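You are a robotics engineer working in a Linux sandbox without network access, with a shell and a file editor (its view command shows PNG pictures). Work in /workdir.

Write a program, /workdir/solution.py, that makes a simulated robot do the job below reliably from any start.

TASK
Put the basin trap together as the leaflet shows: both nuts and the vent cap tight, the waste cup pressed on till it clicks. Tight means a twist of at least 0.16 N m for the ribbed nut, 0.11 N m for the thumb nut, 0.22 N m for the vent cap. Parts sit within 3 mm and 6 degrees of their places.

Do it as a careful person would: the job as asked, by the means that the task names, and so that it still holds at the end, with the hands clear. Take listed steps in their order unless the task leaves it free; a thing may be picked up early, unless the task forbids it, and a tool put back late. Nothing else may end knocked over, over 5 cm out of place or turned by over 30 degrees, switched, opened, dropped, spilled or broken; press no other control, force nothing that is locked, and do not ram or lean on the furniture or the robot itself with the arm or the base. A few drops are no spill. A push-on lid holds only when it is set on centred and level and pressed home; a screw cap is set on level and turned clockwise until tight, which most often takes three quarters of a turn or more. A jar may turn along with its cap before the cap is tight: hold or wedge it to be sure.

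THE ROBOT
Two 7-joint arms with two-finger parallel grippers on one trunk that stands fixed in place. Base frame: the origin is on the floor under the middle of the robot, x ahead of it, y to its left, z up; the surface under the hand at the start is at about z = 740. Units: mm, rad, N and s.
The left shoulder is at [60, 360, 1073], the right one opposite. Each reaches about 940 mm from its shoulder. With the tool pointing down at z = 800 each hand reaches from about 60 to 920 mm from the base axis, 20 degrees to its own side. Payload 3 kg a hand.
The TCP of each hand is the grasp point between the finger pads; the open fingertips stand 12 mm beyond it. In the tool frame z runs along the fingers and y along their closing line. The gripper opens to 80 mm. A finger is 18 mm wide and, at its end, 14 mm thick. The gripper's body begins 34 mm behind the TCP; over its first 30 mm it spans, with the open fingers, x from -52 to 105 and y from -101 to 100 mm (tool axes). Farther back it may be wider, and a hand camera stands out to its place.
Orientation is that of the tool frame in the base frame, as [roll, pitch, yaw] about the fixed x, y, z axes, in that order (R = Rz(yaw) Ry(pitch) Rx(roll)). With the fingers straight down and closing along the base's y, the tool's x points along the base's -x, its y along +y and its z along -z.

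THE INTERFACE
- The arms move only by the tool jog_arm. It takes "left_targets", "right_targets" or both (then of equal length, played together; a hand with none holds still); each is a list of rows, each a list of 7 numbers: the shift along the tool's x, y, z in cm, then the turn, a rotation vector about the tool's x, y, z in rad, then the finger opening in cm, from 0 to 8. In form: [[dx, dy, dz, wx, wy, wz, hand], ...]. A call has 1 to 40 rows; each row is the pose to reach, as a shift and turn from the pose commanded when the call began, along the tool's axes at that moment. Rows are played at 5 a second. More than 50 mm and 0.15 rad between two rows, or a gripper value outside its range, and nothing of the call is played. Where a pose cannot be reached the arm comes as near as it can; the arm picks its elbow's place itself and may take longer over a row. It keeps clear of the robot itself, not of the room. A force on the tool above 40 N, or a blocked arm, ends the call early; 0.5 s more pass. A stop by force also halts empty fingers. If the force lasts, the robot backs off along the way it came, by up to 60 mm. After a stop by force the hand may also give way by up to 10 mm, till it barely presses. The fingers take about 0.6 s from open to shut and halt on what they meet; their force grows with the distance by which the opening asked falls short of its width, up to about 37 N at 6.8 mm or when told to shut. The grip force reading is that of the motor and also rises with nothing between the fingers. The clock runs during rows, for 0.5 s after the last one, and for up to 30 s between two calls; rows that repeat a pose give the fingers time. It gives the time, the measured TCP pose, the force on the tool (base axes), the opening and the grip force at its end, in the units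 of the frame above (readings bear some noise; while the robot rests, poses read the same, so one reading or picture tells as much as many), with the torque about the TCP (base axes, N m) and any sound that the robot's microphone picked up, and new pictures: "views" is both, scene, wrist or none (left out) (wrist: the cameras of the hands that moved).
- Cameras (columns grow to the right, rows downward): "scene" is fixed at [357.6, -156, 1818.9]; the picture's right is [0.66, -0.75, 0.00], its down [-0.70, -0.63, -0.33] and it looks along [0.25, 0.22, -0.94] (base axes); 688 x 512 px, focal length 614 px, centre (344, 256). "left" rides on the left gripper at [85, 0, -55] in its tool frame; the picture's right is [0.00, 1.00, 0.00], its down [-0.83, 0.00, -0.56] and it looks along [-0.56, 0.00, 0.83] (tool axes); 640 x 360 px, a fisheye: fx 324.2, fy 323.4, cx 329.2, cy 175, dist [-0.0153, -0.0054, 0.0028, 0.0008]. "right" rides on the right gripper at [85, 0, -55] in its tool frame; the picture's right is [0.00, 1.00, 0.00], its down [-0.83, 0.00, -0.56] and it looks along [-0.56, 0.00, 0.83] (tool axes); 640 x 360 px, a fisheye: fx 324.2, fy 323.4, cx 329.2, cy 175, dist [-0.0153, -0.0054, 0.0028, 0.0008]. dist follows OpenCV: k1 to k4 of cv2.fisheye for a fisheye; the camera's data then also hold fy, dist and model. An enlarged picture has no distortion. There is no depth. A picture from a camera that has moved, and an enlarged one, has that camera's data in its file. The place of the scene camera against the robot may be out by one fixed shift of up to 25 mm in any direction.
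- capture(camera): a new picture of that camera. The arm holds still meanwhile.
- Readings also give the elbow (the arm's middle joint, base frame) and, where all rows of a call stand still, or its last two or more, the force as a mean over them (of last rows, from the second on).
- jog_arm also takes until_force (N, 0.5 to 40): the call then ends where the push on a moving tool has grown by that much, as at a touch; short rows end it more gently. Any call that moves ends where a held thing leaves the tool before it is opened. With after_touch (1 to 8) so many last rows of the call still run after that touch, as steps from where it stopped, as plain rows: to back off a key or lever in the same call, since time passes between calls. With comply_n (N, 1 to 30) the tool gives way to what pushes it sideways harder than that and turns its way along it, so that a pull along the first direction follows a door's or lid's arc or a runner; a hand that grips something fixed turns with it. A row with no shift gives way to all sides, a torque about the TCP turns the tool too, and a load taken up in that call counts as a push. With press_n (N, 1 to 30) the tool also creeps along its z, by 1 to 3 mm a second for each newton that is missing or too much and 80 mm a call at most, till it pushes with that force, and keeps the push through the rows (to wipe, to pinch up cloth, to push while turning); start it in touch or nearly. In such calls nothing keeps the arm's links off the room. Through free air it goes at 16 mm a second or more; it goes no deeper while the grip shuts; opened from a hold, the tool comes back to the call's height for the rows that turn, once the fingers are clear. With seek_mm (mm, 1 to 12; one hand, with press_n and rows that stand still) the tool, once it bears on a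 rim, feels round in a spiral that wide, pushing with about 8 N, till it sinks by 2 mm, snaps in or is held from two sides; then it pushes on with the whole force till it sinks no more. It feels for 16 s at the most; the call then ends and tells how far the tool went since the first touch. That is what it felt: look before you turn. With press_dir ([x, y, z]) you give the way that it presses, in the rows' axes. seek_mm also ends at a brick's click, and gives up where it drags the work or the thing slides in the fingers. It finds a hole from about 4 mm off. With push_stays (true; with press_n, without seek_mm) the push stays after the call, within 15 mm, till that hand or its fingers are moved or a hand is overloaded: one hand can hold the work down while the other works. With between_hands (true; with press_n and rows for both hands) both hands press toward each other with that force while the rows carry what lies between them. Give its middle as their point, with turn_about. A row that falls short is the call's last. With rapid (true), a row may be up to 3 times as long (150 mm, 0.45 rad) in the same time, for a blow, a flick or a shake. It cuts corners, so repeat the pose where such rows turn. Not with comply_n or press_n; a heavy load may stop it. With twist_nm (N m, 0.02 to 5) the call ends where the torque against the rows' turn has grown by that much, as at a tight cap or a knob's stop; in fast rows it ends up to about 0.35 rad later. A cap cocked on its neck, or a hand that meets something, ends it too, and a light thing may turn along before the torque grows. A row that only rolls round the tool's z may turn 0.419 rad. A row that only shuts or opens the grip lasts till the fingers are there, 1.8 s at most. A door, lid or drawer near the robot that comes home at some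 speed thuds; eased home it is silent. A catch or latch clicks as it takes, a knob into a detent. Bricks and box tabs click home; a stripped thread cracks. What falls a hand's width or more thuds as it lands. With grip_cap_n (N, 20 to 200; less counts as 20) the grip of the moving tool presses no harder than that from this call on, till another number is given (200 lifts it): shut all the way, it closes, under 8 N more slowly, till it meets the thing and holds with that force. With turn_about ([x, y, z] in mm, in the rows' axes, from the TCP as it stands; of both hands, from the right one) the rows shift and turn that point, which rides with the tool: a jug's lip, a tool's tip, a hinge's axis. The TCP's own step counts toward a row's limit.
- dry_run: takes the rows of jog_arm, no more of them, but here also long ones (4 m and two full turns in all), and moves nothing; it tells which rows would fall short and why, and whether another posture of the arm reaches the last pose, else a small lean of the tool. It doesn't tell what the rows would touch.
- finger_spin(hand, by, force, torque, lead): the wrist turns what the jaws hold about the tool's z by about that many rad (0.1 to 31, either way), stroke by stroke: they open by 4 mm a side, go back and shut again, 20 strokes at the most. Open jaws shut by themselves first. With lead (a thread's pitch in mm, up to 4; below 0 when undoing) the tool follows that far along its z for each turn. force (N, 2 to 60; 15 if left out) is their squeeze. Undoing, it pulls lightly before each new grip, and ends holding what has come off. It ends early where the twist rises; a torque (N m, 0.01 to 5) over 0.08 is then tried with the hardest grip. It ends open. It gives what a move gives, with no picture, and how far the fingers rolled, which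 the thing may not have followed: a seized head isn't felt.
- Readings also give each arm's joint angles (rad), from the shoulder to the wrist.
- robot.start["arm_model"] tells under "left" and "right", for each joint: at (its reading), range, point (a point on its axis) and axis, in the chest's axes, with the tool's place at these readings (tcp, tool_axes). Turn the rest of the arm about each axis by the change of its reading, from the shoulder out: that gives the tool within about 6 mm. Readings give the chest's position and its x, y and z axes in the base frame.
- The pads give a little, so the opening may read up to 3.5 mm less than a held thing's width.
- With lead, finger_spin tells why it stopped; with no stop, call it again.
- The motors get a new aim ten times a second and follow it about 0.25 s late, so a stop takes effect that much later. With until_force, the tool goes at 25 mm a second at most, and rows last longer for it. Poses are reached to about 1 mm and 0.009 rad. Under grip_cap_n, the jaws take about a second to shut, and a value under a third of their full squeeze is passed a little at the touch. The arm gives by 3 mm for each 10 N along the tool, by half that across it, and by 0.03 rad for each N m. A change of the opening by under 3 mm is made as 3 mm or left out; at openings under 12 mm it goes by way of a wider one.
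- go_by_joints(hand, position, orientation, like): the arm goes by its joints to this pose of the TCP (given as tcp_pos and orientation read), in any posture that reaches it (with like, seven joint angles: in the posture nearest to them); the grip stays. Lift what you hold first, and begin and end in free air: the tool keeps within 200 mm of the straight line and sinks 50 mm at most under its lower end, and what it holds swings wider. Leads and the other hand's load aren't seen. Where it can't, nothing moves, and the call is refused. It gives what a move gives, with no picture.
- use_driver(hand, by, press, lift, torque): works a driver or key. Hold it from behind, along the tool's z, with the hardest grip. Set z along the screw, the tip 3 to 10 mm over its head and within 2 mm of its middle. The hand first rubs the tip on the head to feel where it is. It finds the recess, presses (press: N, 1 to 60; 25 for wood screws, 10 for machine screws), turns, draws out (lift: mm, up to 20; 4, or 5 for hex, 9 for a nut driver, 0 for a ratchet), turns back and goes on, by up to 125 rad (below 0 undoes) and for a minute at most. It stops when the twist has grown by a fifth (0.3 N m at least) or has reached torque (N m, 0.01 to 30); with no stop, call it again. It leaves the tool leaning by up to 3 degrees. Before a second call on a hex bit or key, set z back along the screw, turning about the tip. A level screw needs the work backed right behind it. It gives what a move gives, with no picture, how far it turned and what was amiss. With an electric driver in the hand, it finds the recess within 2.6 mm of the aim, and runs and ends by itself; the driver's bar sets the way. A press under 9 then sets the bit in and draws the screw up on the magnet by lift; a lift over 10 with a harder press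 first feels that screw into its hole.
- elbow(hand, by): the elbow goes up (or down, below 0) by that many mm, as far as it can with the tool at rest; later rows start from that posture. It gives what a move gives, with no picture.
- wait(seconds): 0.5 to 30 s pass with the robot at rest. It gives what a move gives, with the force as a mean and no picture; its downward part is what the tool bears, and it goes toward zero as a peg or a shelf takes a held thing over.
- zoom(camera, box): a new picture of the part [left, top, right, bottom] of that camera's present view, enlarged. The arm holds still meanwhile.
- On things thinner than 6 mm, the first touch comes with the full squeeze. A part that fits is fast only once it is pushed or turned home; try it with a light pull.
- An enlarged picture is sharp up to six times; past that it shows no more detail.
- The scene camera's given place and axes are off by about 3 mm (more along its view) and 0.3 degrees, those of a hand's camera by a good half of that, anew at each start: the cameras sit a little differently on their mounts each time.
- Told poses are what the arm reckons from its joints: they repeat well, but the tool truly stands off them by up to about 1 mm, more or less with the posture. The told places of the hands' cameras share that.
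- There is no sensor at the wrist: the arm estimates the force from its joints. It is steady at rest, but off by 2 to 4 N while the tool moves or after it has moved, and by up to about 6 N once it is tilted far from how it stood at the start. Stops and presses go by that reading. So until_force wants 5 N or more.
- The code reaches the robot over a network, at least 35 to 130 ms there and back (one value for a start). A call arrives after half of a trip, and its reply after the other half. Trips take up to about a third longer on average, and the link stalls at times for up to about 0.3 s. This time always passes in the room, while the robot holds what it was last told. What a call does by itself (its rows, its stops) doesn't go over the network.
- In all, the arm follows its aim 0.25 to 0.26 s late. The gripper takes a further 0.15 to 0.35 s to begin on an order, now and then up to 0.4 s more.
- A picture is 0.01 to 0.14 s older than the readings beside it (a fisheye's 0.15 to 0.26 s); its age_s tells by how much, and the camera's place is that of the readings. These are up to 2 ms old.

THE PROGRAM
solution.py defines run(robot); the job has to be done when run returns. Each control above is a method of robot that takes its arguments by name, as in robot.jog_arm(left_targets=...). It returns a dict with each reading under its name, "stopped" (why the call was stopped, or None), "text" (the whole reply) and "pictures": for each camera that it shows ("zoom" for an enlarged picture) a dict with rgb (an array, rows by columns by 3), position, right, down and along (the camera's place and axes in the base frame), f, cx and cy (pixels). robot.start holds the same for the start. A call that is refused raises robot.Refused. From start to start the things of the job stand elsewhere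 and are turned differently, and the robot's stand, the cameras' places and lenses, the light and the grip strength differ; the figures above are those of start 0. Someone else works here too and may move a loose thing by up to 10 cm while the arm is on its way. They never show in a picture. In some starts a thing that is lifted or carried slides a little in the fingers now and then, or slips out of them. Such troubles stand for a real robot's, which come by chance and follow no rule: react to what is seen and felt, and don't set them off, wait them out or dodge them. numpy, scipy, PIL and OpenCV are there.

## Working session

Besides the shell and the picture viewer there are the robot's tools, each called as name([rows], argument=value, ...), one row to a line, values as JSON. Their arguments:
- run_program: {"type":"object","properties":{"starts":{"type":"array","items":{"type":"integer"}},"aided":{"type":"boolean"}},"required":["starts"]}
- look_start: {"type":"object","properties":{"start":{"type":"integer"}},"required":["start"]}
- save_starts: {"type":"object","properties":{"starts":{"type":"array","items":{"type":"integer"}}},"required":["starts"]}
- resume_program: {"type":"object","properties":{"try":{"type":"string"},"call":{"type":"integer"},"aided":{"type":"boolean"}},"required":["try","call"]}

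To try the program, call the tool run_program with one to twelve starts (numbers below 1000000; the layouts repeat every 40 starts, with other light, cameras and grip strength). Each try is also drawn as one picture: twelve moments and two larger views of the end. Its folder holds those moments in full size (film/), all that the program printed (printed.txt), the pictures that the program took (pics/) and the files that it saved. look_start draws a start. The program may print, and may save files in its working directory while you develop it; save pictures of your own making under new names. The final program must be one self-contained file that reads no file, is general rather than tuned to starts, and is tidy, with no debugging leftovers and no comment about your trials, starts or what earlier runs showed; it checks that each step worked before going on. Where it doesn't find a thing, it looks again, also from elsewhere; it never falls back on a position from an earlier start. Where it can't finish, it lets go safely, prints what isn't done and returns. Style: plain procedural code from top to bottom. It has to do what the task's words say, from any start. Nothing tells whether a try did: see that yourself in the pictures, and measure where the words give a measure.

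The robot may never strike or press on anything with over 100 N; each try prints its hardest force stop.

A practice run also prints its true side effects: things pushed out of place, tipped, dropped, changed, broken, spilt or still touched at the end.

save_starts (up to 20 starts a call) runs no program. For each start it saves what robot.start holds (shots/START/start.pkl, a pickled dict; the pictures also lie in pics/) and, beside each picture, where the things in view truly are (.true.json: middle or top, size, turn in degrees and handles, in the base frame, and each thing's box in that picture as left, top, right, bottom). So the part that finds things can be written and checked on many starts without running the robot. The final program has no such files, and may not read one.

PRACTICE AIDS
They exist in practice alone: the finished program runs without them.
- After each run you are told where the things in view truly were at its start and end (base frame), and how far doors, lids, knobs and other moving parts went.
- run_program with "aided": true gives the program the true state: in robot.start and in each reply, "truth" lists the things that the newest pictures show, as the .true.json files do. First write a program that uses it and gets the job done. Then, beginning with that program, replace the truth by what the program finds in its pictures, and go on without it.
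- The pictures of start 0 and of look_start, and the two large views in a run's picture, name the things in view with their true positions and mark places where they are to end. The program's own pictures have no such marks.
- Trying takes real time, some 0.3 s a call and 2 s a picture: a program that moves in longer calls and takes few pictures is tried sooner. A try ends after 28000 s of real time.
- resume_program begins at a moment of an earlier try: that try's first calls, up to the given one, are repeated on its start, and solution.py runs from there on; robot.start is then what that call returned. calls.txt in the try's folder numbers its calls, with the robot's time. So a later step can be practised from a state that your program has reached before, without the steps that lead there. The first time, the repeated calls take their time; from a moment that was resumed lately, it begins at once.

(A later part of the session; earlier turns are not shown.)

```bash
cd /workdir; cat src/30_motion.py; cat src/50_reach.py
```

```text
# ---------------------------------------------------------------- moving and looking

ARMS = {hand: {'bias': np.zeros(3), 'lens_shift': np.zeros(3), 'opening': 80.0, 'holds': None}
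        for hand in ('left', 'right')}
FIXTURES = {}  # trap, board and leaflet: (middle of the foot, yaw)
PARTS = {}  # the necks, and each part that has been seen and isn't held: (foot, axis)
LAST_SEEN = {}  # each part whose place is in doubt: where to look for it first
MOUNTED = []
PUSHED = []
CLICKS = []
MISSED = []  # the place and the closing line of each grip that has failed


class Trouble(Exception):
    """A step did not go as it should."""


def note(reply):
    """Keeps the readings of a reply."""
    for hand, arm in ARMS.items():
        if hand + '_tcp_pos' in reply:
            at = reply[hand + '_tcp_pos'] + arm['bias']
            if np.linalg.norm(at - arm.get('at', 0)) > 0.3:
                arm['aim'] = at
            arm['at'] = at
            arm['axes'] = Rotation.from_euler('xyz', reply[hand + '_orientation']).as_matrix()
            arm['width'] = reply[hand + '_width']
            arm['force'] = np.array(reply[hand + '_ft_force'], float)
            arm['joints'] = np.array(reply[hand + '_joint angles'], float)
    if 'snap' in str(reply.get('heard')) or 'click' in str(reply.get('heard')):
        CLICKS.append(reply['heard'])
    return reply


def read_start(robot):
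    note(robot.start)
    for hand, arm in ARMS.items():
        lens = {key: value for key, value in robot.start['pictures'][hand].items() if key != 'rgb'}
        for key in ('right', 'down', 'along'):
            lens[key] = lens[key] @ arm['axes']
        lens['position'] = (lens['position'] - arm['at']) @ arm['axes']
        model = {key: np.array(value, float) for key, value in robot.start['arm_model'][hand].items()}
        for key in ('point', 'axis', 'tcp', 'tool_axes'):
            model[key] = model[key] @ robot.start['chest axes']
        for key in ('point', 'tcp'):
            model[key] += robot.start['chest position']
        arm.update(model=model, shoulder=model['point'][0], lens=lens)


def tool_axes(yaw, lean=0.0):
    """Fingers down. At yaw 0 the camera is on the robot's side; a lean above 0 swings the fingertips away from it."""
    return turn(UP * yaw) @ np.diag([-1.0, 1.0, -1.0]) @ turn([0, -lean, 0])


def bearing(hand, at):
    """The direction in which points lie from the hand's shoulder."""
    offset = at - ARMS[hand]['shoulder']
    return np.arctan2(offset[..., 1], offset[..., 0])


def easy_yaw(hand, at):
    """The yaw of a tool over this point that has the wrist in the middle of its range."""
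    model = ARMS[hand]['model']
    return bearing(hand, at) - model['axis'][6] @ model['tool_axes'][2] * model['range'][6].mean()


def heading(hand, at, axes):
    """The tool's yaw, counted so that it runs on without a jump over the whole range of the wrist."""
    middle = easy_yaw(hand, at)
    return middle + (np.arctan2(-axes[..., 0, 1], axes[..., 1, 1]) - middle + np.pi) % (2 * np.pi) - np.pi


def poses_between(hand, start, end, step):
    """Tool poses along a straight line, so many mm apart at most. The wrist turns the way that is open to it."""
    yaw = heading(hand, *end) - heading(hand, *start)
    tip = Rotation.from_matrix(start[1].T @ turn(-UP * yaw) @ end[1]).as_rotvec()
    count = int(max(np.linalg.norm(end[0] - start[0]) / step, (abs(yaw) + np.linalg.norm(tip)) / 0.14)) + 1
    return [(start[0] + (end[0] - start[0]) * s, turn(UP * yaw * s) @ start[1] @ turn(tip * s))
            for s in np.arange(1, count + 1) / count]


def follow(robot, hand, poses, **options):
    """Takes the tool through these poses, one a row. Gives the reason if it was stopped on the way.

    Rows count from the pose last commanded (the aim), round which the measured one scatters."""
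    arm = ARMS[hand]
    while poses:
        turned = np.cumsum([np.linalg.norm(a[1] - b[1]) for a, b in zip([(0, arm['axes'])] + poses, poses)])
        count = min(np.searchsorted(turned, 4.0), 40)
        batch, poses = poses[:count], poses[count:]
        rows = [[*map(float, (at - arm['aim']) @ arm['axes'] / 10),
                 *map(float, Rotation.from_matrix(arm['axes'].T @ axes).as_rotvec()), arm['opening'] / 10]
                for at, axes in batch]
        reply = note(robot.jog_arm(**{hand + '_targets': rows}, **{key: value for key, value in options.items() if value}))
        if arm['holds'] and ('left the tool' in (reply['stopped'] or '') or arm['width'] < 0.4 * arm['holds']['width']):
            raise lost(hand)
        miss = arm['at'] - batch[-1][0]
        if reply['stopped'] or ('out of reach' in reply['text'] and np.linalg.norm(miss) > 4):
            return reply['stopped'] or 'out of reach'
        if np.linalg.norm(miss) < 2.5:
            arm['aim'] = batch[-1][0] + 0.35 * miss


def lost(hand):
    """Notes that a part has slipped out of a hand, and gives the trouble to raise."""
    arm = ARMS[hand]
    name, arm['holds'] = arm['holds']['name'], None
    LAST_SEEN[name] = arm['at']
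    return Trouble(f'the {TITLE[name]} slipped out of the fingers')


def move(robot, hand, at=None, axes=None, opening=None, step=30.0, rest=0, **options):
    """Moves the tool in a straight line by so many mm a row, then rests for some rows. Gives the reason of a stop."""
    arm = ARMS[hand]
    goal = arm['at'] if at is None else at, arm['axes'] if axes is None else axes
    if opening is not None:
        arm['opening'] = float(np.clip(opening, 0, 80))
    return follow(robot, hand, poses_between(hand, (arm['at'], arm['axes']), goal, step) + [goal] * rest, **options)


def load_pose(hand):
    """The foot and the axis of the part that a hand holds."""
    arm = ARMS[hand]
    return arm['at'] + arm['axes'] @ arm['holds']['foot'], arm['axes'] @ arm['holds']['axis']


def hand_camera(hand):
    """The data of a hand's camera where it is now."""
    arm = ARMS[hand]
    camera = dict(arm['lens'], position=arm['at'] + arm['axes'] @ (arm['lens']['position'] + arm['lens_shift']))
    for key in ('right', 'down', 'along'):
        camera[key] = arm['axes'] @ camera[key]
    return camera


def box_corners(x, y, z):
    return np.array([(a, b, c) for a in x for b in y for c in z], float)


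def finger_mask(picture, at, axes, width):
    """What a hand's own fingers cover in its picture."""
    mask, gap = np.zeros(picture['rgb'].shape[:2], np.uint8), width / 2
    pad = box_corners((-10.5, 10.5), (gap - 1.5, gap + 16), (-12, 12.5))
    shank = np.vstack([box_corners((-11, 11), (gap + 5, gap + 17), [-10]),
                       box_corners((-12, 12), (gap + 14, gap + 29), [-36])])
    for side in (-1, 1):
        for corners in (pad, shank):
            paint_hull(mask, picture, at + (corners * [1, side, 1]) @ axes.T)
    return mask


def close_up(robot, hand, points, margin):
    """An enlarged picture of these points with so many mm round them; what stands before them is marked as hidden."""
    arm, camera = ARMS[hand], hand_camera(hand)
    pixels = project(camera, points)
    border = margin * camera['f'] / np.linalg.norm(points.mean(0) - camera['position'])
    low, high = np.maximum(pixels.min(0) - border, 0), np.minimum(pixels.max(0) + border, [640, 360])
    if (high - low).min() < 12:
        raise Trouble('the place is out of view')
    picture = dict(robot.zoom(camera=hand, box=[int(v) for v in (*low, *high)])['pictures']['zoom'])
    picture['position'] = picture['position'] + arm['axes'] @ arm['lens_shift'] + arm['bias']
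    picture['hidden'] = finger_mask(picture, arm['at'], arm['axes'], arm['width'])
    if points[:, 2].min() < TABLE + 40 and not arm['holds']:
        hide_fixtures(picture, points[:, 2].max() - TABLE)
        middle, eye = points.mean(0)[:2], picture['position'][:2]
        for name, (foot, axis) in PARTS.items():
            place = middle_of(name, foot, axis)[:2]
            if np.linalg.norm(place - middle) > 15 and np.linalg.norm(place - eye) < np.linalg.norm(middle - eye):
                paint_hull(picture['hidden'], picture, hull_points(name, foot, axis))
    return picture


def stack_under(name, foot):
    """The neck and the mounted parts that share this part's place, each with the height of its foot over this one's."""
    return [(other, PARTS[other][0][2] - foot[2]) for other in ('inlet', 'vent', *MOUNTED)
            if other != name and np.linalg.norm((PARTS[other][0] - foot)[:2]) < 10]


def measure(robot, hand, name, foot, axis=UP, sideways=3.0, above=-12, **search):
    """The fit of a part or a neck to an enlarged picture."""
    holds = ARMS[hand]['holds']
    picture = close_up(robot, hand, hull_points(name, foot, axis, above), sideways + 3)
    if holds and holds['name'] != name:
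        paint_hull(picture['hidden'], picture, hull_points(holds['name'], *load_pose(hand)))
    return fit_part(picture, name, foot, axis, sideways, above=above, stack=stack_under(name, foot), **search)


# ---------------------------------------------------------------- reach and clearance

def chain(hand, joints):
    """For rows of joint angles: the points and the directions of the joints' axes, and the tool's place and axes."""
    model = ARMS[hand]['model']
    spin, shift = np.tile(np.eye(3), (len(joints), 1, 1)), np.zeros((len(joints), 3))
    points, directions = [], []
    for k in range(7):
        points.append(spin @ model['point'][k] + shift)
        directions.append(spin @ model['axis'][k])
        spin = turn(directions[k] * (joints[:, k] - model['at'][k])[:, None]) @ spin
        shift = points[k] - spin @ model['point'][k]
    return np.stack(points, 1), np.stack(directions, 1), spin @ model['tcp'] + shift, spin @ model['tool_axes'].T


def solve_joints(hand, ats, axes, joints):
    """Joint angles for tool poses, sought from the given ones, and how far each set stays from the joints' ends."""
    low, high = ARMS[hand]['model']['range'].T
    for damping in np.geomspace(100, 3, 30):
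        points, directions, at, frames = chain(hand, joints)
        miss = np.c_[ats - at, 300 * Rotation.from_matrix(axes @ frames.transpose(0, 2, 1)).as_rotvec()]
        rates = np.concatenate([np.cross(directions, at[:, None] - points), 300 * directions], 2)
        step = rates @ np.linalg.solve(rates.transpose(0, 2, 1) @ rates + damping ** 2 * np.eye(6), miss[..., None])
        joints = np.clip(joints + np.clip(step[..., 0], -0.4, 0.4), low, high)
    leeway = np.minimum(joints - low, high - joints).min(1)
    return joints, np.where(np.linalg.norm(miss, axis=1) < 0.5, leeway, -1)


def box_skin(x, y, z, step):
    """Points on the faces of a box."""
    sides = [np.linspace(a, b, int(np.ceil((b - a) / step)) + 1) for a, b in (x, y, z)]
    grid = np.stack(np.meshgrid(*sides), -1).reshape(-1, 3)
    return grid[((grid == grid.min(0)) | (grid == grid.max(0))).any(1)]


# The gripper's body, its camera and the last two links in the tool frame, and the lower half of a ball.
HAND = np.vstack([*[box_skin((-x, x), (-101, 101), (z, z), 11)
                    for x, z in zip(np.linspace(21, 30, 6), np.linspace(-33, -100, 6))],
                  box_skin((-52, -26), (-17, 17), (-90, -49), 12), box_skin((26, 76), (-14, 14), (-95, -60), 14),
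                  [88, 0, -57] + box_skin((-13, 13), (-13, 13), (-13, 13), 9) @ turn([0, 0.59, 0]),
                  box_skin((-33, 33), (44, 92), (-157, -106), 16), box_skin((-12, 12), (-101, -44), (-150, -106), 16),
                  *[circle(45 if z > -160 else 49, z, 24) for z in range(-106, -300, -24)]])
BALL = np.vstack([circle(np.sin(a), -np.cos(a), int(3 + 22 * np.sin(a))) for a in np.arange(0.1, 1.6, 0.28)])
# The forearm as balls: how far back from the wrist, how far toward the robot's middle, and the radius.
FOREARM = np.array([(0, -5, 58), (0, 40, 56), (0, 80, 56), (50, 85, 46), (95, 80, 40), (140, 70, 40), (190, 50, 46),
                    (240, 20, 58), (290, 0, 62), (340, 0, 64), (390, 0, 70)])
# The angle of the elbow at which the arm is longest.
STRAIGHT = 0.48


def tool_points(opening, holds=None):
    """Points all over the hand, its fingers and what they hold, in the tool frame."""
    gap = opening / 2
    finger = np.vstack([box_skin((-9, 9), (gap, gap + 15), (-12, 12), 5),
                        box_skin((-11, 11), (gap + 5, gap + 28), (-34, -22), 8)])
    load = [hull_points(holds['name'], holds['foot'], holds['axis'])] if holds else []
    return np.vstack([HAND, finger, finger * [1, -1, 1], *load])


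def arm_points(hand, joints, tool):
    """Points all over the tool and under the forearm, for rows of joint angles."""
    points, directions, at, axes = chain(hand, joints)
    sign = np.sign(ARMS[hand]['shoulder'][1])
    middles = points[:, 4:5] + sign * FOREARM[:, :2] @ (directions[:, 4:6] * [[1], [-1]])
    balls = middles[:, :, None] + FOREARM[:, 2, None, None] * BALL
    return np.concatenate([at[:, None] + tool @ axes.transpose(0, 2, 1), balls.reshape(len(joints), -1, 3)], 1)


def within_reach(hand, ats, axes):
    """Places of the tool, drawn in where the arm would be fully stretched, and how many mm it is short of that."""
    model = ARMS[hand]['model']
    shoulder, elbow, wrist = model['point'][[0, 3, 5]]
    offset, pointing = model['tool_axes'] @ (model['tcp'] - wrist), axes[..., 2]
    line = ats - offset[2] * pointing - shoulder
    line -= np.hypot(*offset[:2]) * unit(line - pointing * (line * pointing).sum(-1, keepdims=True))
    spare = np.linalg.norm(elbow - shoulder) + np.linalg.norm(wrist - elbow) - np.linalg.norm(line, axis=-1)
    return ats + unit(line * [1, 1, 0]) * 1.1 * np.minimum(spare - 3, 0)[..., None], spare


def elbow_up(hand, ats, axes):
    """The arm's usual posture for tool poses, and how far it stays from the joints' ends."""
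    model = ARMS[hand]['model']
    roll = model['axis'][6] @ model['tool_axes'][2]
    seeds = np.tile([0, 0.5, 0, 1.7, 0, 0.94, 0], (len(ats), 1))
    seeds[:, 0] = bearing(hand, ats) * model['axis'][0][2]
    seeds[:, 6] = (bearing(hand, ats) - heading(hand, ats, axes)) * roll
    return solve_joints(hand, within_reach(hand, ats, axes)[0], axes, seeds)


def cells_of(points):
    """The rows and columns of the grid that lie under these points."""
    cells = np.clip(np.round((points[..., :2] - GRID[0, 0]) / CELL), 0, np.array(GRID.shape[:2]) - 1).astype(np.int32)
    return cells[..., 0], cells[..., 1]


def heights(parts, skip=()):
    """The height of the fixtures and of these parts at each cell."""
    solids = [placed(name, box_corners(*block)) for name in FIXTURES if name not in skip for block in BLOCKS[name]]
    for name, (foot, axis) in parts.items():
        rims = hull_points(name, foot, axis).reshape(-1, 20, 3)
        solids += [] if name in skip else list(np.concatenate([rims, np.roll(rims, 1, 0)], 1))
    field = np.full(GRID.shape[:2], TABLE, np.float32)
    for points in sorted(solids, key=lambda solid: solid[:, 2].max()):
        cv2.fillConvexPoly(field, cv2.convexHull(np.stack(cells_of(points)[::-1], 1)), float(points[:, 2].max()))
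    return field


def widened(field, margin):
    size = 2 * round(margin / CELL) + 1
    return cv2.dilate(field, cv2.getStructuringElement(cv2.MORPH_ELLIPSE, (size, size)))


def room(points, field, floor):
    """How many mm, up to 21, each set of points keeps from all that stands out of the floor; -1 if it meets something."""
    cells, kept = cells_of(points), np.full(len(points), -1.0)
    for margin in (0, 3, 6, 9, 15, 21):
        tops = widened(field, margin)[cells]
        kept[(points[..., 2] >= np.where(tops > floor + 0.5, tops + min(margin, 9), floor)).all(1)] = margin
    return kept


def share_in_view(hand, ats, axes, points, field):
    """For each of these tool poses, the share of the points that the hand's camera sees over what stands about."""
    eyes = ats + axes @ ARMS[hand]['lens']['position']
    rays = points + (eyes[:, None, None] - points) * np.linspace(0.08, 0.8, 16)[:, None, None]
    return (rays[..., 2] > field[cells_of(rays)]).all(1).mean(1)


def other_hand(hand):
    return 'left' if hand == 'right' else 'right'


def resting_pose(hand):
    shoulder = ARMS[hand]['shoulder']
    return shoulder + [290, 70 * np.sign(shoulder[1]), 50], tool_axes(0)


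def ease(hand, ats, axes, tool, field, floor, least_spare=4.0):
    """How well the arm stands at each of these tool poses; below 0 it can't, or it comes too near something."""
    (joints, leeway), spare = elbow_up(hand, ats, axes), within_reach(hand, ats, axes)[1]
    kept = room(arm_points(hand, joints, tool), field, floor)
    twist = np.abs(heading(hand, ats, axes) - easy_yaw(hand, ats))
    merit = 10 + np.sqrt(np.clip(kept, 0, 15)) * 2 + np.sqrt(np.clip(spare, 0, 64)) - 0.4 * twist ** 2
    apart = np.linalg.norm((ats - resting_pose(other_hand(hand))[0])[:, :2], axis=1)
    return np.where((kept >= 3) & (spare > least_spare) & (leeway > 0.03) & (twist < 2.55) & (apart > 200), merit, -1)


Pose = namedtuple('Pose', 'hand at axes ease')


def easiest(poses):
    """The easiest of these poses; None if the arm can take none of them."""
    return max((pose for pose in poses if pose.ease >= 0), key=lambda pose: pose.ease, default=None)


def poses_over(hand, at, tool, field, floor, least_spare, aside=0.0):
    """The choices of holding the tool straight down at a place, or so far from it along the tool's y, all round."""
    frames = np.array([tool_axes(easy_yaw(hand, at) + yaw) for yaw in np.linspace(-2.2, 2.2, 23)])
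    ats = at + aside * frames[..., 1]
    return [Pose(hand, *choice) for choice in zip(ats, frames, ease(hand, ats, frames, tool, field, floor, least_spare))]


def go_by_joints(robot, hand, at, axes, joints):
    """Takes a hand to a pose in the posture nearest to these joint angles. Tells whether the robot found a way."""
    position, orientation = (at - ARMS[hand]['bias']).tolist(), Rotation.from_matrix(axes).as_euler('xyz').tolist()
    try:
        note(robot.go_by_joints(hand=hand, position=position, orientation=orientation, like=joints.tolist()))
    except robot.Refused:
        return False
    return True


def raise_elbow(robot, hand):
    """The elbow drifts sideways as the wrist turns. This brings it back up, where it is clear of the room."""
    joints = ARMS[hand]['joints']
    shoulder, elbow, wrist = chain(hand, joints[None])[0][0, [0, 3, 5]]
    drift = angle_between(unit(np.cross(wrist - shoulder, elbow - shoulder)), unit(np.cross(wrist - shoulder, UP)))
    if drift > 0.3 and joints[3] > STRAIGHT:
        note(robot.elbow(hand=hand, by=200))


def bend_elbow(robot, hand):
    """An arm that is stretched past straight doesn't find back by itself. This bends it and draws the hand in a little."""
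    arm = ARMS[hand]
    if arm['joints'][3] < STRAIGHT:
        at, seed = arm['at'] + 25 * unit(arm['shoulder'] - arm['at']) + UP * 10, arm['joints'].copy()
        seed[3] = 2 * STRAIGHT
        go_by_joints(robot, hand, at, arm['axes'], solve_joints(hand, at[None], arm['axes'][None], seed[None])[0][0])


def park(robot, hand):
    """Takes a hand up and to its own side, with the arm in its usual posture."""
    at, axes = resting_pose(hand)
    joints = elbow_up(hand, at[None], axes[None])[0][0]
    if np.linalg.norm(ARMS[hand]['at'] - at) > 70:
        pass_over(robot, hand, at, axes)
        if np.abs(ARMS[hand]['joints'] - joints).max() > 0.25:
            go_by_joints(robot, hand, at, axes, joints)


def travel(robot, hand, at, axes, opening=None):
    """Takes a hand to a pose, with the other one out of the way."""
    if 'steadies' not in ARMS[other_hand(hand)]:
        park(robot, other_hand(hand))
    pass_over(robot, hand, at, axes, opening)


def pass_over(robot, hand, at, axes, opening=None):
    """Takes a hand to a pose, or as near as it reaches, along a path that rises over whatever stands between.

    A part is carried no higher than need be."""
    arm = ARMS[hand]
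    poses = [(arm['at'], arm['axes'])] + poses_between(hand, (arm['at'], arm['axes']), (at, axes), 25)
    ats, frames = (np.array(column) for column in zip(*poses))
    tool = np.vstack([tool_points(width, arm['holds']) for width in {arm['width'], opening or arm['width']}])
    if arm['holds']:
        ats[1:-1, 2] = ats[:, 2].min()
        tool = np.vstack([tool, arm['holds']['as taken']])
    points = arm_points(hand, elbow_up(hand, ats, frames)[0], tool)
    levels = ats[:, 2] + np.maximum(widened(heights(PARTS), 27)[cells_of(points)] + 15 - points[..., 2], 0).max(1)
    index = np.arange(len(levels))
    levels = (levels - 36 * np.maximum(np.abs(index[:, None] - index) - 1, 0)).max(1)
    ats[:, 2] = np.minimum(np.maximum.accumulate(levels), np.maximum.accumulate(levels[::-1])[::-1])
    path = list(zip(within_reach(hand, ats, frames)[0], frames))
    at = within_reach(hand, at, axes)[0]
    stopped = ats[0, 2] > arm['at'][2] + 2 and move(robot, hand, *path[0])
    arm['opening'] = arm['opening'] if opening is None else opening
    path = [(arm['at'], arm['axes']), *path[1:]]
    rows = [pose for start, end in zip(path, path[1:]) for pose in poses_between(hand, start, end, 45)] + path[-1:]
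    stopped = stopped or follow(robot, hand, rows + poses_between(hand, path[-1], (at, axes), 15) + [(at, axes)] * 3)
    if stopped:
        bend_elbow(robot, hand)
        raise Trouble(f'the {hand} hand did not get through: {stopped}')
    raise_elbow(robot, hand)
```

```bash
cd /workdir; cat src/80_mount.py
```

```text
# ---------------------------------------------------------------- putting together

def home_of(name):
    return PARTS[STEPS[name].neck][0] + UP * STEPS[name].home


def sits(name):
    """Tells whether a part is on its neck at least as far as the hand brings it. The gasket need only lie round the stud."""
    (foot, axis), step = PARTS[name], STEPS[name]
    off, tilt = foot - PARTS[step.neck][0], tilt_of(axis)
    if name == 'gasket':
        return np.hypot(*off[:2]) < BORE[name]
    low = off[2] + RADIUS[name] * np.sin(tilt) < step.set_on + 3
    return np.hypot(*off[:2]) < 4.5 and (tilt < 0.3 or name in RINGS) and low


def set_on(robot, hand, name):
    """Lowers the part that a hand holds onto its neck, as far as it goes without force, and lets go of it."""
    arm, step, hook = ARMS[hand], STEPS[name], HOOK.get(name, 0)
    rim, guide = PARTS[step.neck][0], PARTS[step.guide][0]
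    aim = np.r_[guide[:2], rim[2] + step.clear]
    axes = max(over_neck(hand, name, PARTS, -np.sign(arm['holds']['foot'][1])), key=lambda pose: pose.ease).axes
    far = unit(axes @ arm['holds']['foot'] * [1, 1, 0]) * (hook > 0)
    wanted = unit(UP + far * hook)
    axes = swing(axes @ arm['holds']['axis'], wanted) @ axes
    travel(robot, hand, aim + UP * 40 - axes @ arm['holds']['foot'], axes)
    for nudge in ((0, 0, 0), (0, 0, 0), (1.2, 0, 0), (-1.2, 0, 0), (0, 1.2, 0), (0, -1.2, 0)):
        check_load(robot, hand)
        if angle_between(load_pose(hand)[1], wanted) > 0.04:
            axes = swing(load_pose(hand)[1], wanted) @ arm['axes']
            if tilt_of(-axes[:, 2]) > 0.35:
                raise Trouble(f'the {TITLE[name]} has tipped in the fingers')
            move(robot, hand, aim + UP * 40 - axes @ arm['holds']['foot'], axes, rest=3)
        fit = measure(robot, hand, step.guide, guide, depth=0.3, above=HEIGHT[step.guide] - 25)
        if fit.share > 0.65:
            aim[:2] = fit.foot[:2]
        at = aim + axes @ (nudge - arm['holds']['foot'])
        move(robot, hand, at + UP * (3 + 20 * hook) + 2 * far, axes, step=10, rest=2)
        if hook:
            move(robot, hand, at + UP * 0.3 + 2 * far, axes, step=2, rest=1)
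            move(robot, hand, at + UP * 0.3 - 0.5 * far, axes, rest=1)
        move(robot, hand, at + UP * (step.set_on - step.clear - 2) - 0.5 * far, axes, step=4, until_force=6)
        if load_pose(hand)[0][2] < rim[2] + step.set_on + 1.8:
            break
        move(robot, hand, at + UP * 40, axes, step=10, rest=3)
    else:
        raise Trouble(f'the {TITLE[name]} does not go on')
    if hook:
        back, tip = swing(wanted, unit(UP + far * hook / 4)), arm['at'] + axes[:, 2] * FINGERTIP + 3 * far
        move(robot, hand, tip + back @ (arm['at'] - tip) - UP * 0.5, back @ axes, rest=1)
    if name in ('nut', 'cap'):
        spin(robot, hand, name, 3, lead=THREADS[name][1])
    let_go(robot, hand, 35)
    PARTS[name] = np.r_[aim[:2], rim[2] + step.set_on], UP


def press_down(robot, hand, name, yaw, opening, face, force):
    """Presses with both fingertips on a part's face, which lies so far over its foot."""
    step = STEPS[name]
    at = np.r_[PARTS[step.guide][0][:2], home_of(name)[2] + face + FINGERTIP]
    over, axes = at + UP * (step.clear - step.home + HEIGHT[name] - face + 8), tool_axes(easy_yaw(hand, at) + yaw)
    travel(robot, hand, over, axes)
    move(robot, hand, over, axes, opening, rest=4)
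    move(robot, hand, at - UP * (1 + 0.6 * force), axes, step=3, until_force=force)
    move(robot, hand, over, axes, step=10)


def centre_gasket(robot, hand):
    """Closes the jaws round the cup's flange from two directions, which brings the gasket to the middle.

    If it hangs far over the flange, it is first taken lightly by its outside and lifted there."""
    foot, axis = PARTS['gasket']
    at = np.r_[PARTS['cup'][0][:2], home_of('gasket')[2] + FINGERTIP - 2]
    off = (middle_of('gasket', foot, axis) - at) * [1, 1, 0]
    yaw = (np.arctan2(off[1], off[0]) - easy_yaw(hand, at) + np.pi / 2) % np.pi - np.pi / 2
    axes, aside = tool_axes(easy_yaw(hand, at) + yaw), at + 4.5 * unit(off)
    travel(robot, hand, aside + off + UP * 45, axes, 80)
    if np.linalg.norm(off) > 7 and not move(robot, hand, aside + off, axes, step=5, rest=2, until_force=6):
        move(robot, hand, opening=2 * RADIUS['gasket'] - 4, rest=6, grip_cap_n=20)
        if not move(robot, hand, aside + UP * 12, axes, step=6, rest=1, until_force=8):
            move(robot, hand, aside + UP * 4, axes, step=2, until_force=6)
        move(robot, hand, opening=80, rest=5)
    for frame in (axes, turn(-UP * np.copysign(np.pi / 2, yaw)) @ axes):
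        if not move(robot, hand, at, frame, step=5, rest=1, until_force=8):
            move(robot, hand, at, frame, 2 * RADIUS['gasket'] + 1, rest=7)
            move(robot, hand, at, frame, 80, rest=4)
    move(robot, hand, ARMS[hand]['at'] + UP * 45, step=10)


def settle_ring(robot, hand, name):
    """Pushes down a ring that has jammed on its neck: from two directions, both slanting to the way it is tilted."""
    foot, axis = PARTS[name]
    first = (np.arctan2(axis[1], axis[0]) + np.pi / 4 - easy_yaw(hand, foot)) % (np.pi / 2)
    if name == 'gasket':
        centre_gasket(robot, hand)
    for yaw in (first - np.pi / 2, first):
        press_down(robot, hand, name, yaw, 2 * BORE[name] + 2, HEIGHT[name], 6)


def nearest_view(name):
    """The pose over a part's place for the hand that is nearer to it, of those that get there."""
    home = home_of(name)
    poses = viewpoints(name, home).values()
    if not poses:
        raise Trouble(f'no hand gets over the place of the {TITLE[name]}')
    return min(poses, key=lambda pose: np.linalg.norm(ARMS[pose.hand]['at'] - home))


def in_place(robot, name):
    """Tells whether a part sits where it belongs, and if so notes it as mounted."""
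    home, (hand, at, axes, _) = home_of(name), nearest_view(name)
    travel(robot, hand, at, axes, 80)
    picture = close_up(robot, hand, hull_points(name, home, UP, HEIGHT[name] - 35), 8)
    fits = [fit_part(picture, name, home, UP, 5, 5, tilt, HEIGHT[name] - 35, stack_under(name, home)) for tilt in (0, 0.15)]
    fit = max(fits, key=lambda fit: fit.support)
    top = home + UP * HEIGHT[name]
    sight = unit(fit.foot + fit.axis * HEIGHT[name] - picture['position'])
    seen = picture['position'] + sight * (top[2] - picture['position'][2]) / sight[2]
    good = (fit.share > 0.62 and fit.support > 0 and colour_share(picture, ARMS[hand]['table tint'], name, fit) > 0.3
            and np.linalg.norm(seen - top) < 2.6 and abs(fit.foot[2] - home[2]) < 4 and tilt_of(fit.axis) < 0.07)
    if good:
        PARTS[name] = seen - UP * HEIGHT[name], UP
        MOUNTED.append(name)
    return good


def spin(robot, hand, name, by, **lead):
    """Turns a part clockwise by so many rad, or till the twist is well over what counts as tight. Tells whether it is."""
    reply = note(robot.finger_spin(hand=hand, by=by, force=25, torque=THREADS[name][0], **lead))
    ARMS[hand].update(holds=None, opening=ARMS[hand]['width'])
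    return 'twist' in (reply['stopped'] or '')


def screw_tight(robot, hand, name):
    """Screws down a part that sits on its thread. The pipe keeps the palm from following the ribbed nut down.

    A stretched arm feels touches that aren't there, so it has three goes at getting down."""
    arm, foot = ARMS[hand], PARTS[name][0]
    axes = tool_axes(easy_yaw(hand, foot))
    at = grip_place(name, foot, UP, axes) - UP * 8 * (name == 'nut')
    over = np.r_[at[:2], PARTS[STEPS[name].neck][0][2] + max(STEPS[name].clear + 8, STEPS[name].set_on + HEIGHT[name]) + 22]
    travel(robot, hand, over, axes, open_for(name))
    if not all(move(robot, hand, at + UP * 9, axes, step=4, until_force=6) for _ in range(3)):
        move(robot, hand, at, axes, step=1.5, rest=2, until_force=5)
    move(robot, hand, opening=0, rest=4, grip_cap_n=200)
    lead = {} if name == 'nut' else {'lead': THREADS[name][1]}
    tight = abs(arm['width'] - GRIP[name][1]) < 3 and any(spin(robot, hand, name, 20, **lead) for _ in range(9))
    move(robot, hand, opening=max(arm['width'], open_for(name)), rest=3)
    move(robot, hand, over, step=10)
    if not tight:
        raise forget(name)


def side_holds(hand, other):
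    """Ways for a hand to come at the waste cup from the side while the other one works over it: path, axes and joints.

    They are sought from postures picked at random, so another call may find more."""
    cup = PARTS['cup'][0] + UP * 17.5
    frames = np.repeat([tool_axes(yaw, lean) for lean in (1.5, 1.3) for yaw in np.radians(np.arange(-120, 25, 6))], 40, 0)
    low, high = ARMS[hand]['model']['range'].T
    joints = CHANCE.uniform(low + 0.3, high - 0.3, (len(frames), 7))
    over = cup[None] + UP * 55, tool_axes(easy_yaw(other, cup))[None]
    working = arm_points(other, elbow_up(other, *over)[0], np.zeros((0, 3)))[0, ::20] + UP * 30
    field, merit, path = heights(PARTS, neck_and_parts('cup')), 0.7 + frames[:, 2, 2], []
    for back, up in ((2, 0), (70, 0), (70, 90), (70, 180), (70, 250)):
        ats = cup - back * frames[..., 2] + UP * up
        joints, leeway = solve_joints(hand, ats, frames, joints)
        kept = room(arm_points(hand, joints, tool_points(60)), field, TABLE)
        merit = np.minimum(merit, np.minimum(leeway, 0.1 + kept / 20 - (kept < 3)))
        if not path:
            links = chain(hand, joints)[0]
            links = links[:, 3:4] + np.linspace(0, 1, 5)[:, None] * (links[:, 4:5] - links[:, 3:4])
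            merit = np.minimum(merit, np.linalg.norm(links[:, :, None] - working, axis=3).min((1, 2)) / 150 - 0.8)
            merit = np.minimum(merit, links[:, 0, 1] * np.sign(ARMS[hand]['shoulder'][1]) / 300 - 0.4)
        good = merit > 0.1
        frames, joints, merit, path = frames[good], joints[good], merit[good], [each[good] for each in path + [ats]]
        if not good.any():
            return []
    near = np.linalg.norm(joints - ARMS[hand]['joints'], axis=1)
    return [([ats[k] for ats in path], frames[k], joints[k]) for k in np.argsort(0.03 * near - merit)[:6]]


def share_out_hands():
    """The hand that is to turn the thumb nut, the one that is to hold the waste cup, and some ways for it to do so."""
    for hand, holder in (('right', 'left'), ('left', 'right')):
        ways = []
        for _ in range(10 if easiest(over_neck(hand, 'thumb', PARTS)) else 0):
            ways += side_holds(holder, hand)
            if len(ways) > 3:
                break
        if ways:
            return hand, holder, ways
    raise Trouble('the waste cup can not be held')


def hold_cup(robot, hand, ways):
    """Takes the waste cup from the side, so that it can't turn."""
    arm = ARMS[hand]
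    for path, axes, joints in ways:
        if go_by_joints(robot, hand, path[-1], axes, joints):
            break
    else:
        raise Trouble(f'the {hand} hand finds no way to the waste cup')
    arm['steadies'] = path, axes
    stopped = move(robot, hand, path[1], axes, 62, step=20, rest=2)
    stopped = stopped or move(robot, hand, path[0], axes, step=5, rest=2, until_force=8)
    if np.linalg.norm(arm['at'] - path[0]) > 3:
        raise Trouble(f'the {hand} hand does not get at the waste cup ({stopped or "out of reach"})')
    move(robot, hand, path[0], axes, 0, rest=5, grip_cap_n=200)
    if abs(arm['width'] - 40) > 3:
        raise Trouble(f'the {hand} hand has no hold on the waste cup')


def leave_cup(robot, hand):
    arm = ARMS[hand]
    path, axes = arm.pop('steadies')
    move(robot, hand, opening=62, rest=5)
    move(robot, hand, np.r_[path[1][:2], max(arm['at'][2], path[1][2])], axes, step=10)
    move(robot, hand, path[-1], axes, step=20)
    at, axes = resting_pose(hand)
    joints = elbow_up(hand, at[None], axes[None])[0][0]
    if not any(go_by_joints(robot, hand, at + shift, axes, joints) for shift in ([0, 0, 60], [100, 0, 60], [200, 0, 100])):
        raise Trouble(f'the {hand} hand finds no way back')


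def screw_thumb_nut(robot):
    """The cup and its pipe turn freely, so one hand holds the cup while the other turns the nut."""
    hand, holder, ways = share_out_hands()
    for each in ARMS:
        park(robot, each)
    try:
        hold_cup(robot, holder, ways)
        screw_tight(robot, hand, 'thumb')
    finally:
        park(robot, hand)
        if 'steadies' in ARMS[holder]:
            leave_cup(robot, holder)


def finish(robot, name):
    """Screws or presses home a part that sits on its neck, if it needs that. Tells whether it is then in its place."""
    hand = nearest_view(name).hand
    if name == 'thumb':
        screw_thumb_nut(robot)
    elif name in THREADS:
        screw_tight(robot, hand, name)
    elif name == 'cup':
        for force in (30, 36, 40):
            if not CLICKS:
                press_down(robot, hand, name, 0, 43.5, 39.2, force)
    return (name != 'cup' or CLICKS) and in_place(robot, name)


def mount(robot, name):
    """Does one step of the leaflet, or what is left of it."""
    if name in LAST_SEEN:
        search(robot, name)
    if sits(name):
        if name in RINGS:
            settle_ring(robot, nearest_view(name).hand, name)
        if finish(robot, name):
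            return
        LAST_SEEN[name] = PARTS[name][0]
    grip = get_at(robot, name, {})
    take(robot, name, grip)
    CLICKS.clear()
    set_on(robot, grip.hand, name)
    if not finish(robot, name):
        raise forget(name)


def make_handy(robot, name):
    """Moves a part that could not be taken from straight above once those before it are mounted."""
    get_at(robot, name, {other: (home_of(other), UP) for other in steps_before(name)})


def persist(robot, tries, job, *args):
    """Does a job with empty hands, trying again after a trouble. Tells whether it got done."""
    for _ in range(tries):
        try:
            clear_away(robot)
            job(robot, *args)
            return True
        except (Trouble, robot.Refused) as trouble:
            print(f'Trouble: {trouble}.')
    return False


def run(robot):
    read_start(robot)
    if (persist(robot, 3, survey) and all(persist(robot, 3, calibrate, hand) for hand in ARMS)
            and persist(robot, 3, measure_necks)):
        for name in STEPS:
            if name not in LAST_SEEN:
                persist(robot, 3, make_handy, name)
        for name in STEPS:
            if not persist(robot, 8, mount, name):
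                break
    for hand in ARMS:
        persist(robot, 2, park, hand)
    left = [TITLE[name] for name in STEPS if name not in MOUNTED]
    print('Not mounted: ' + ', '.join(left) if left else 'The trap is put together.')
```

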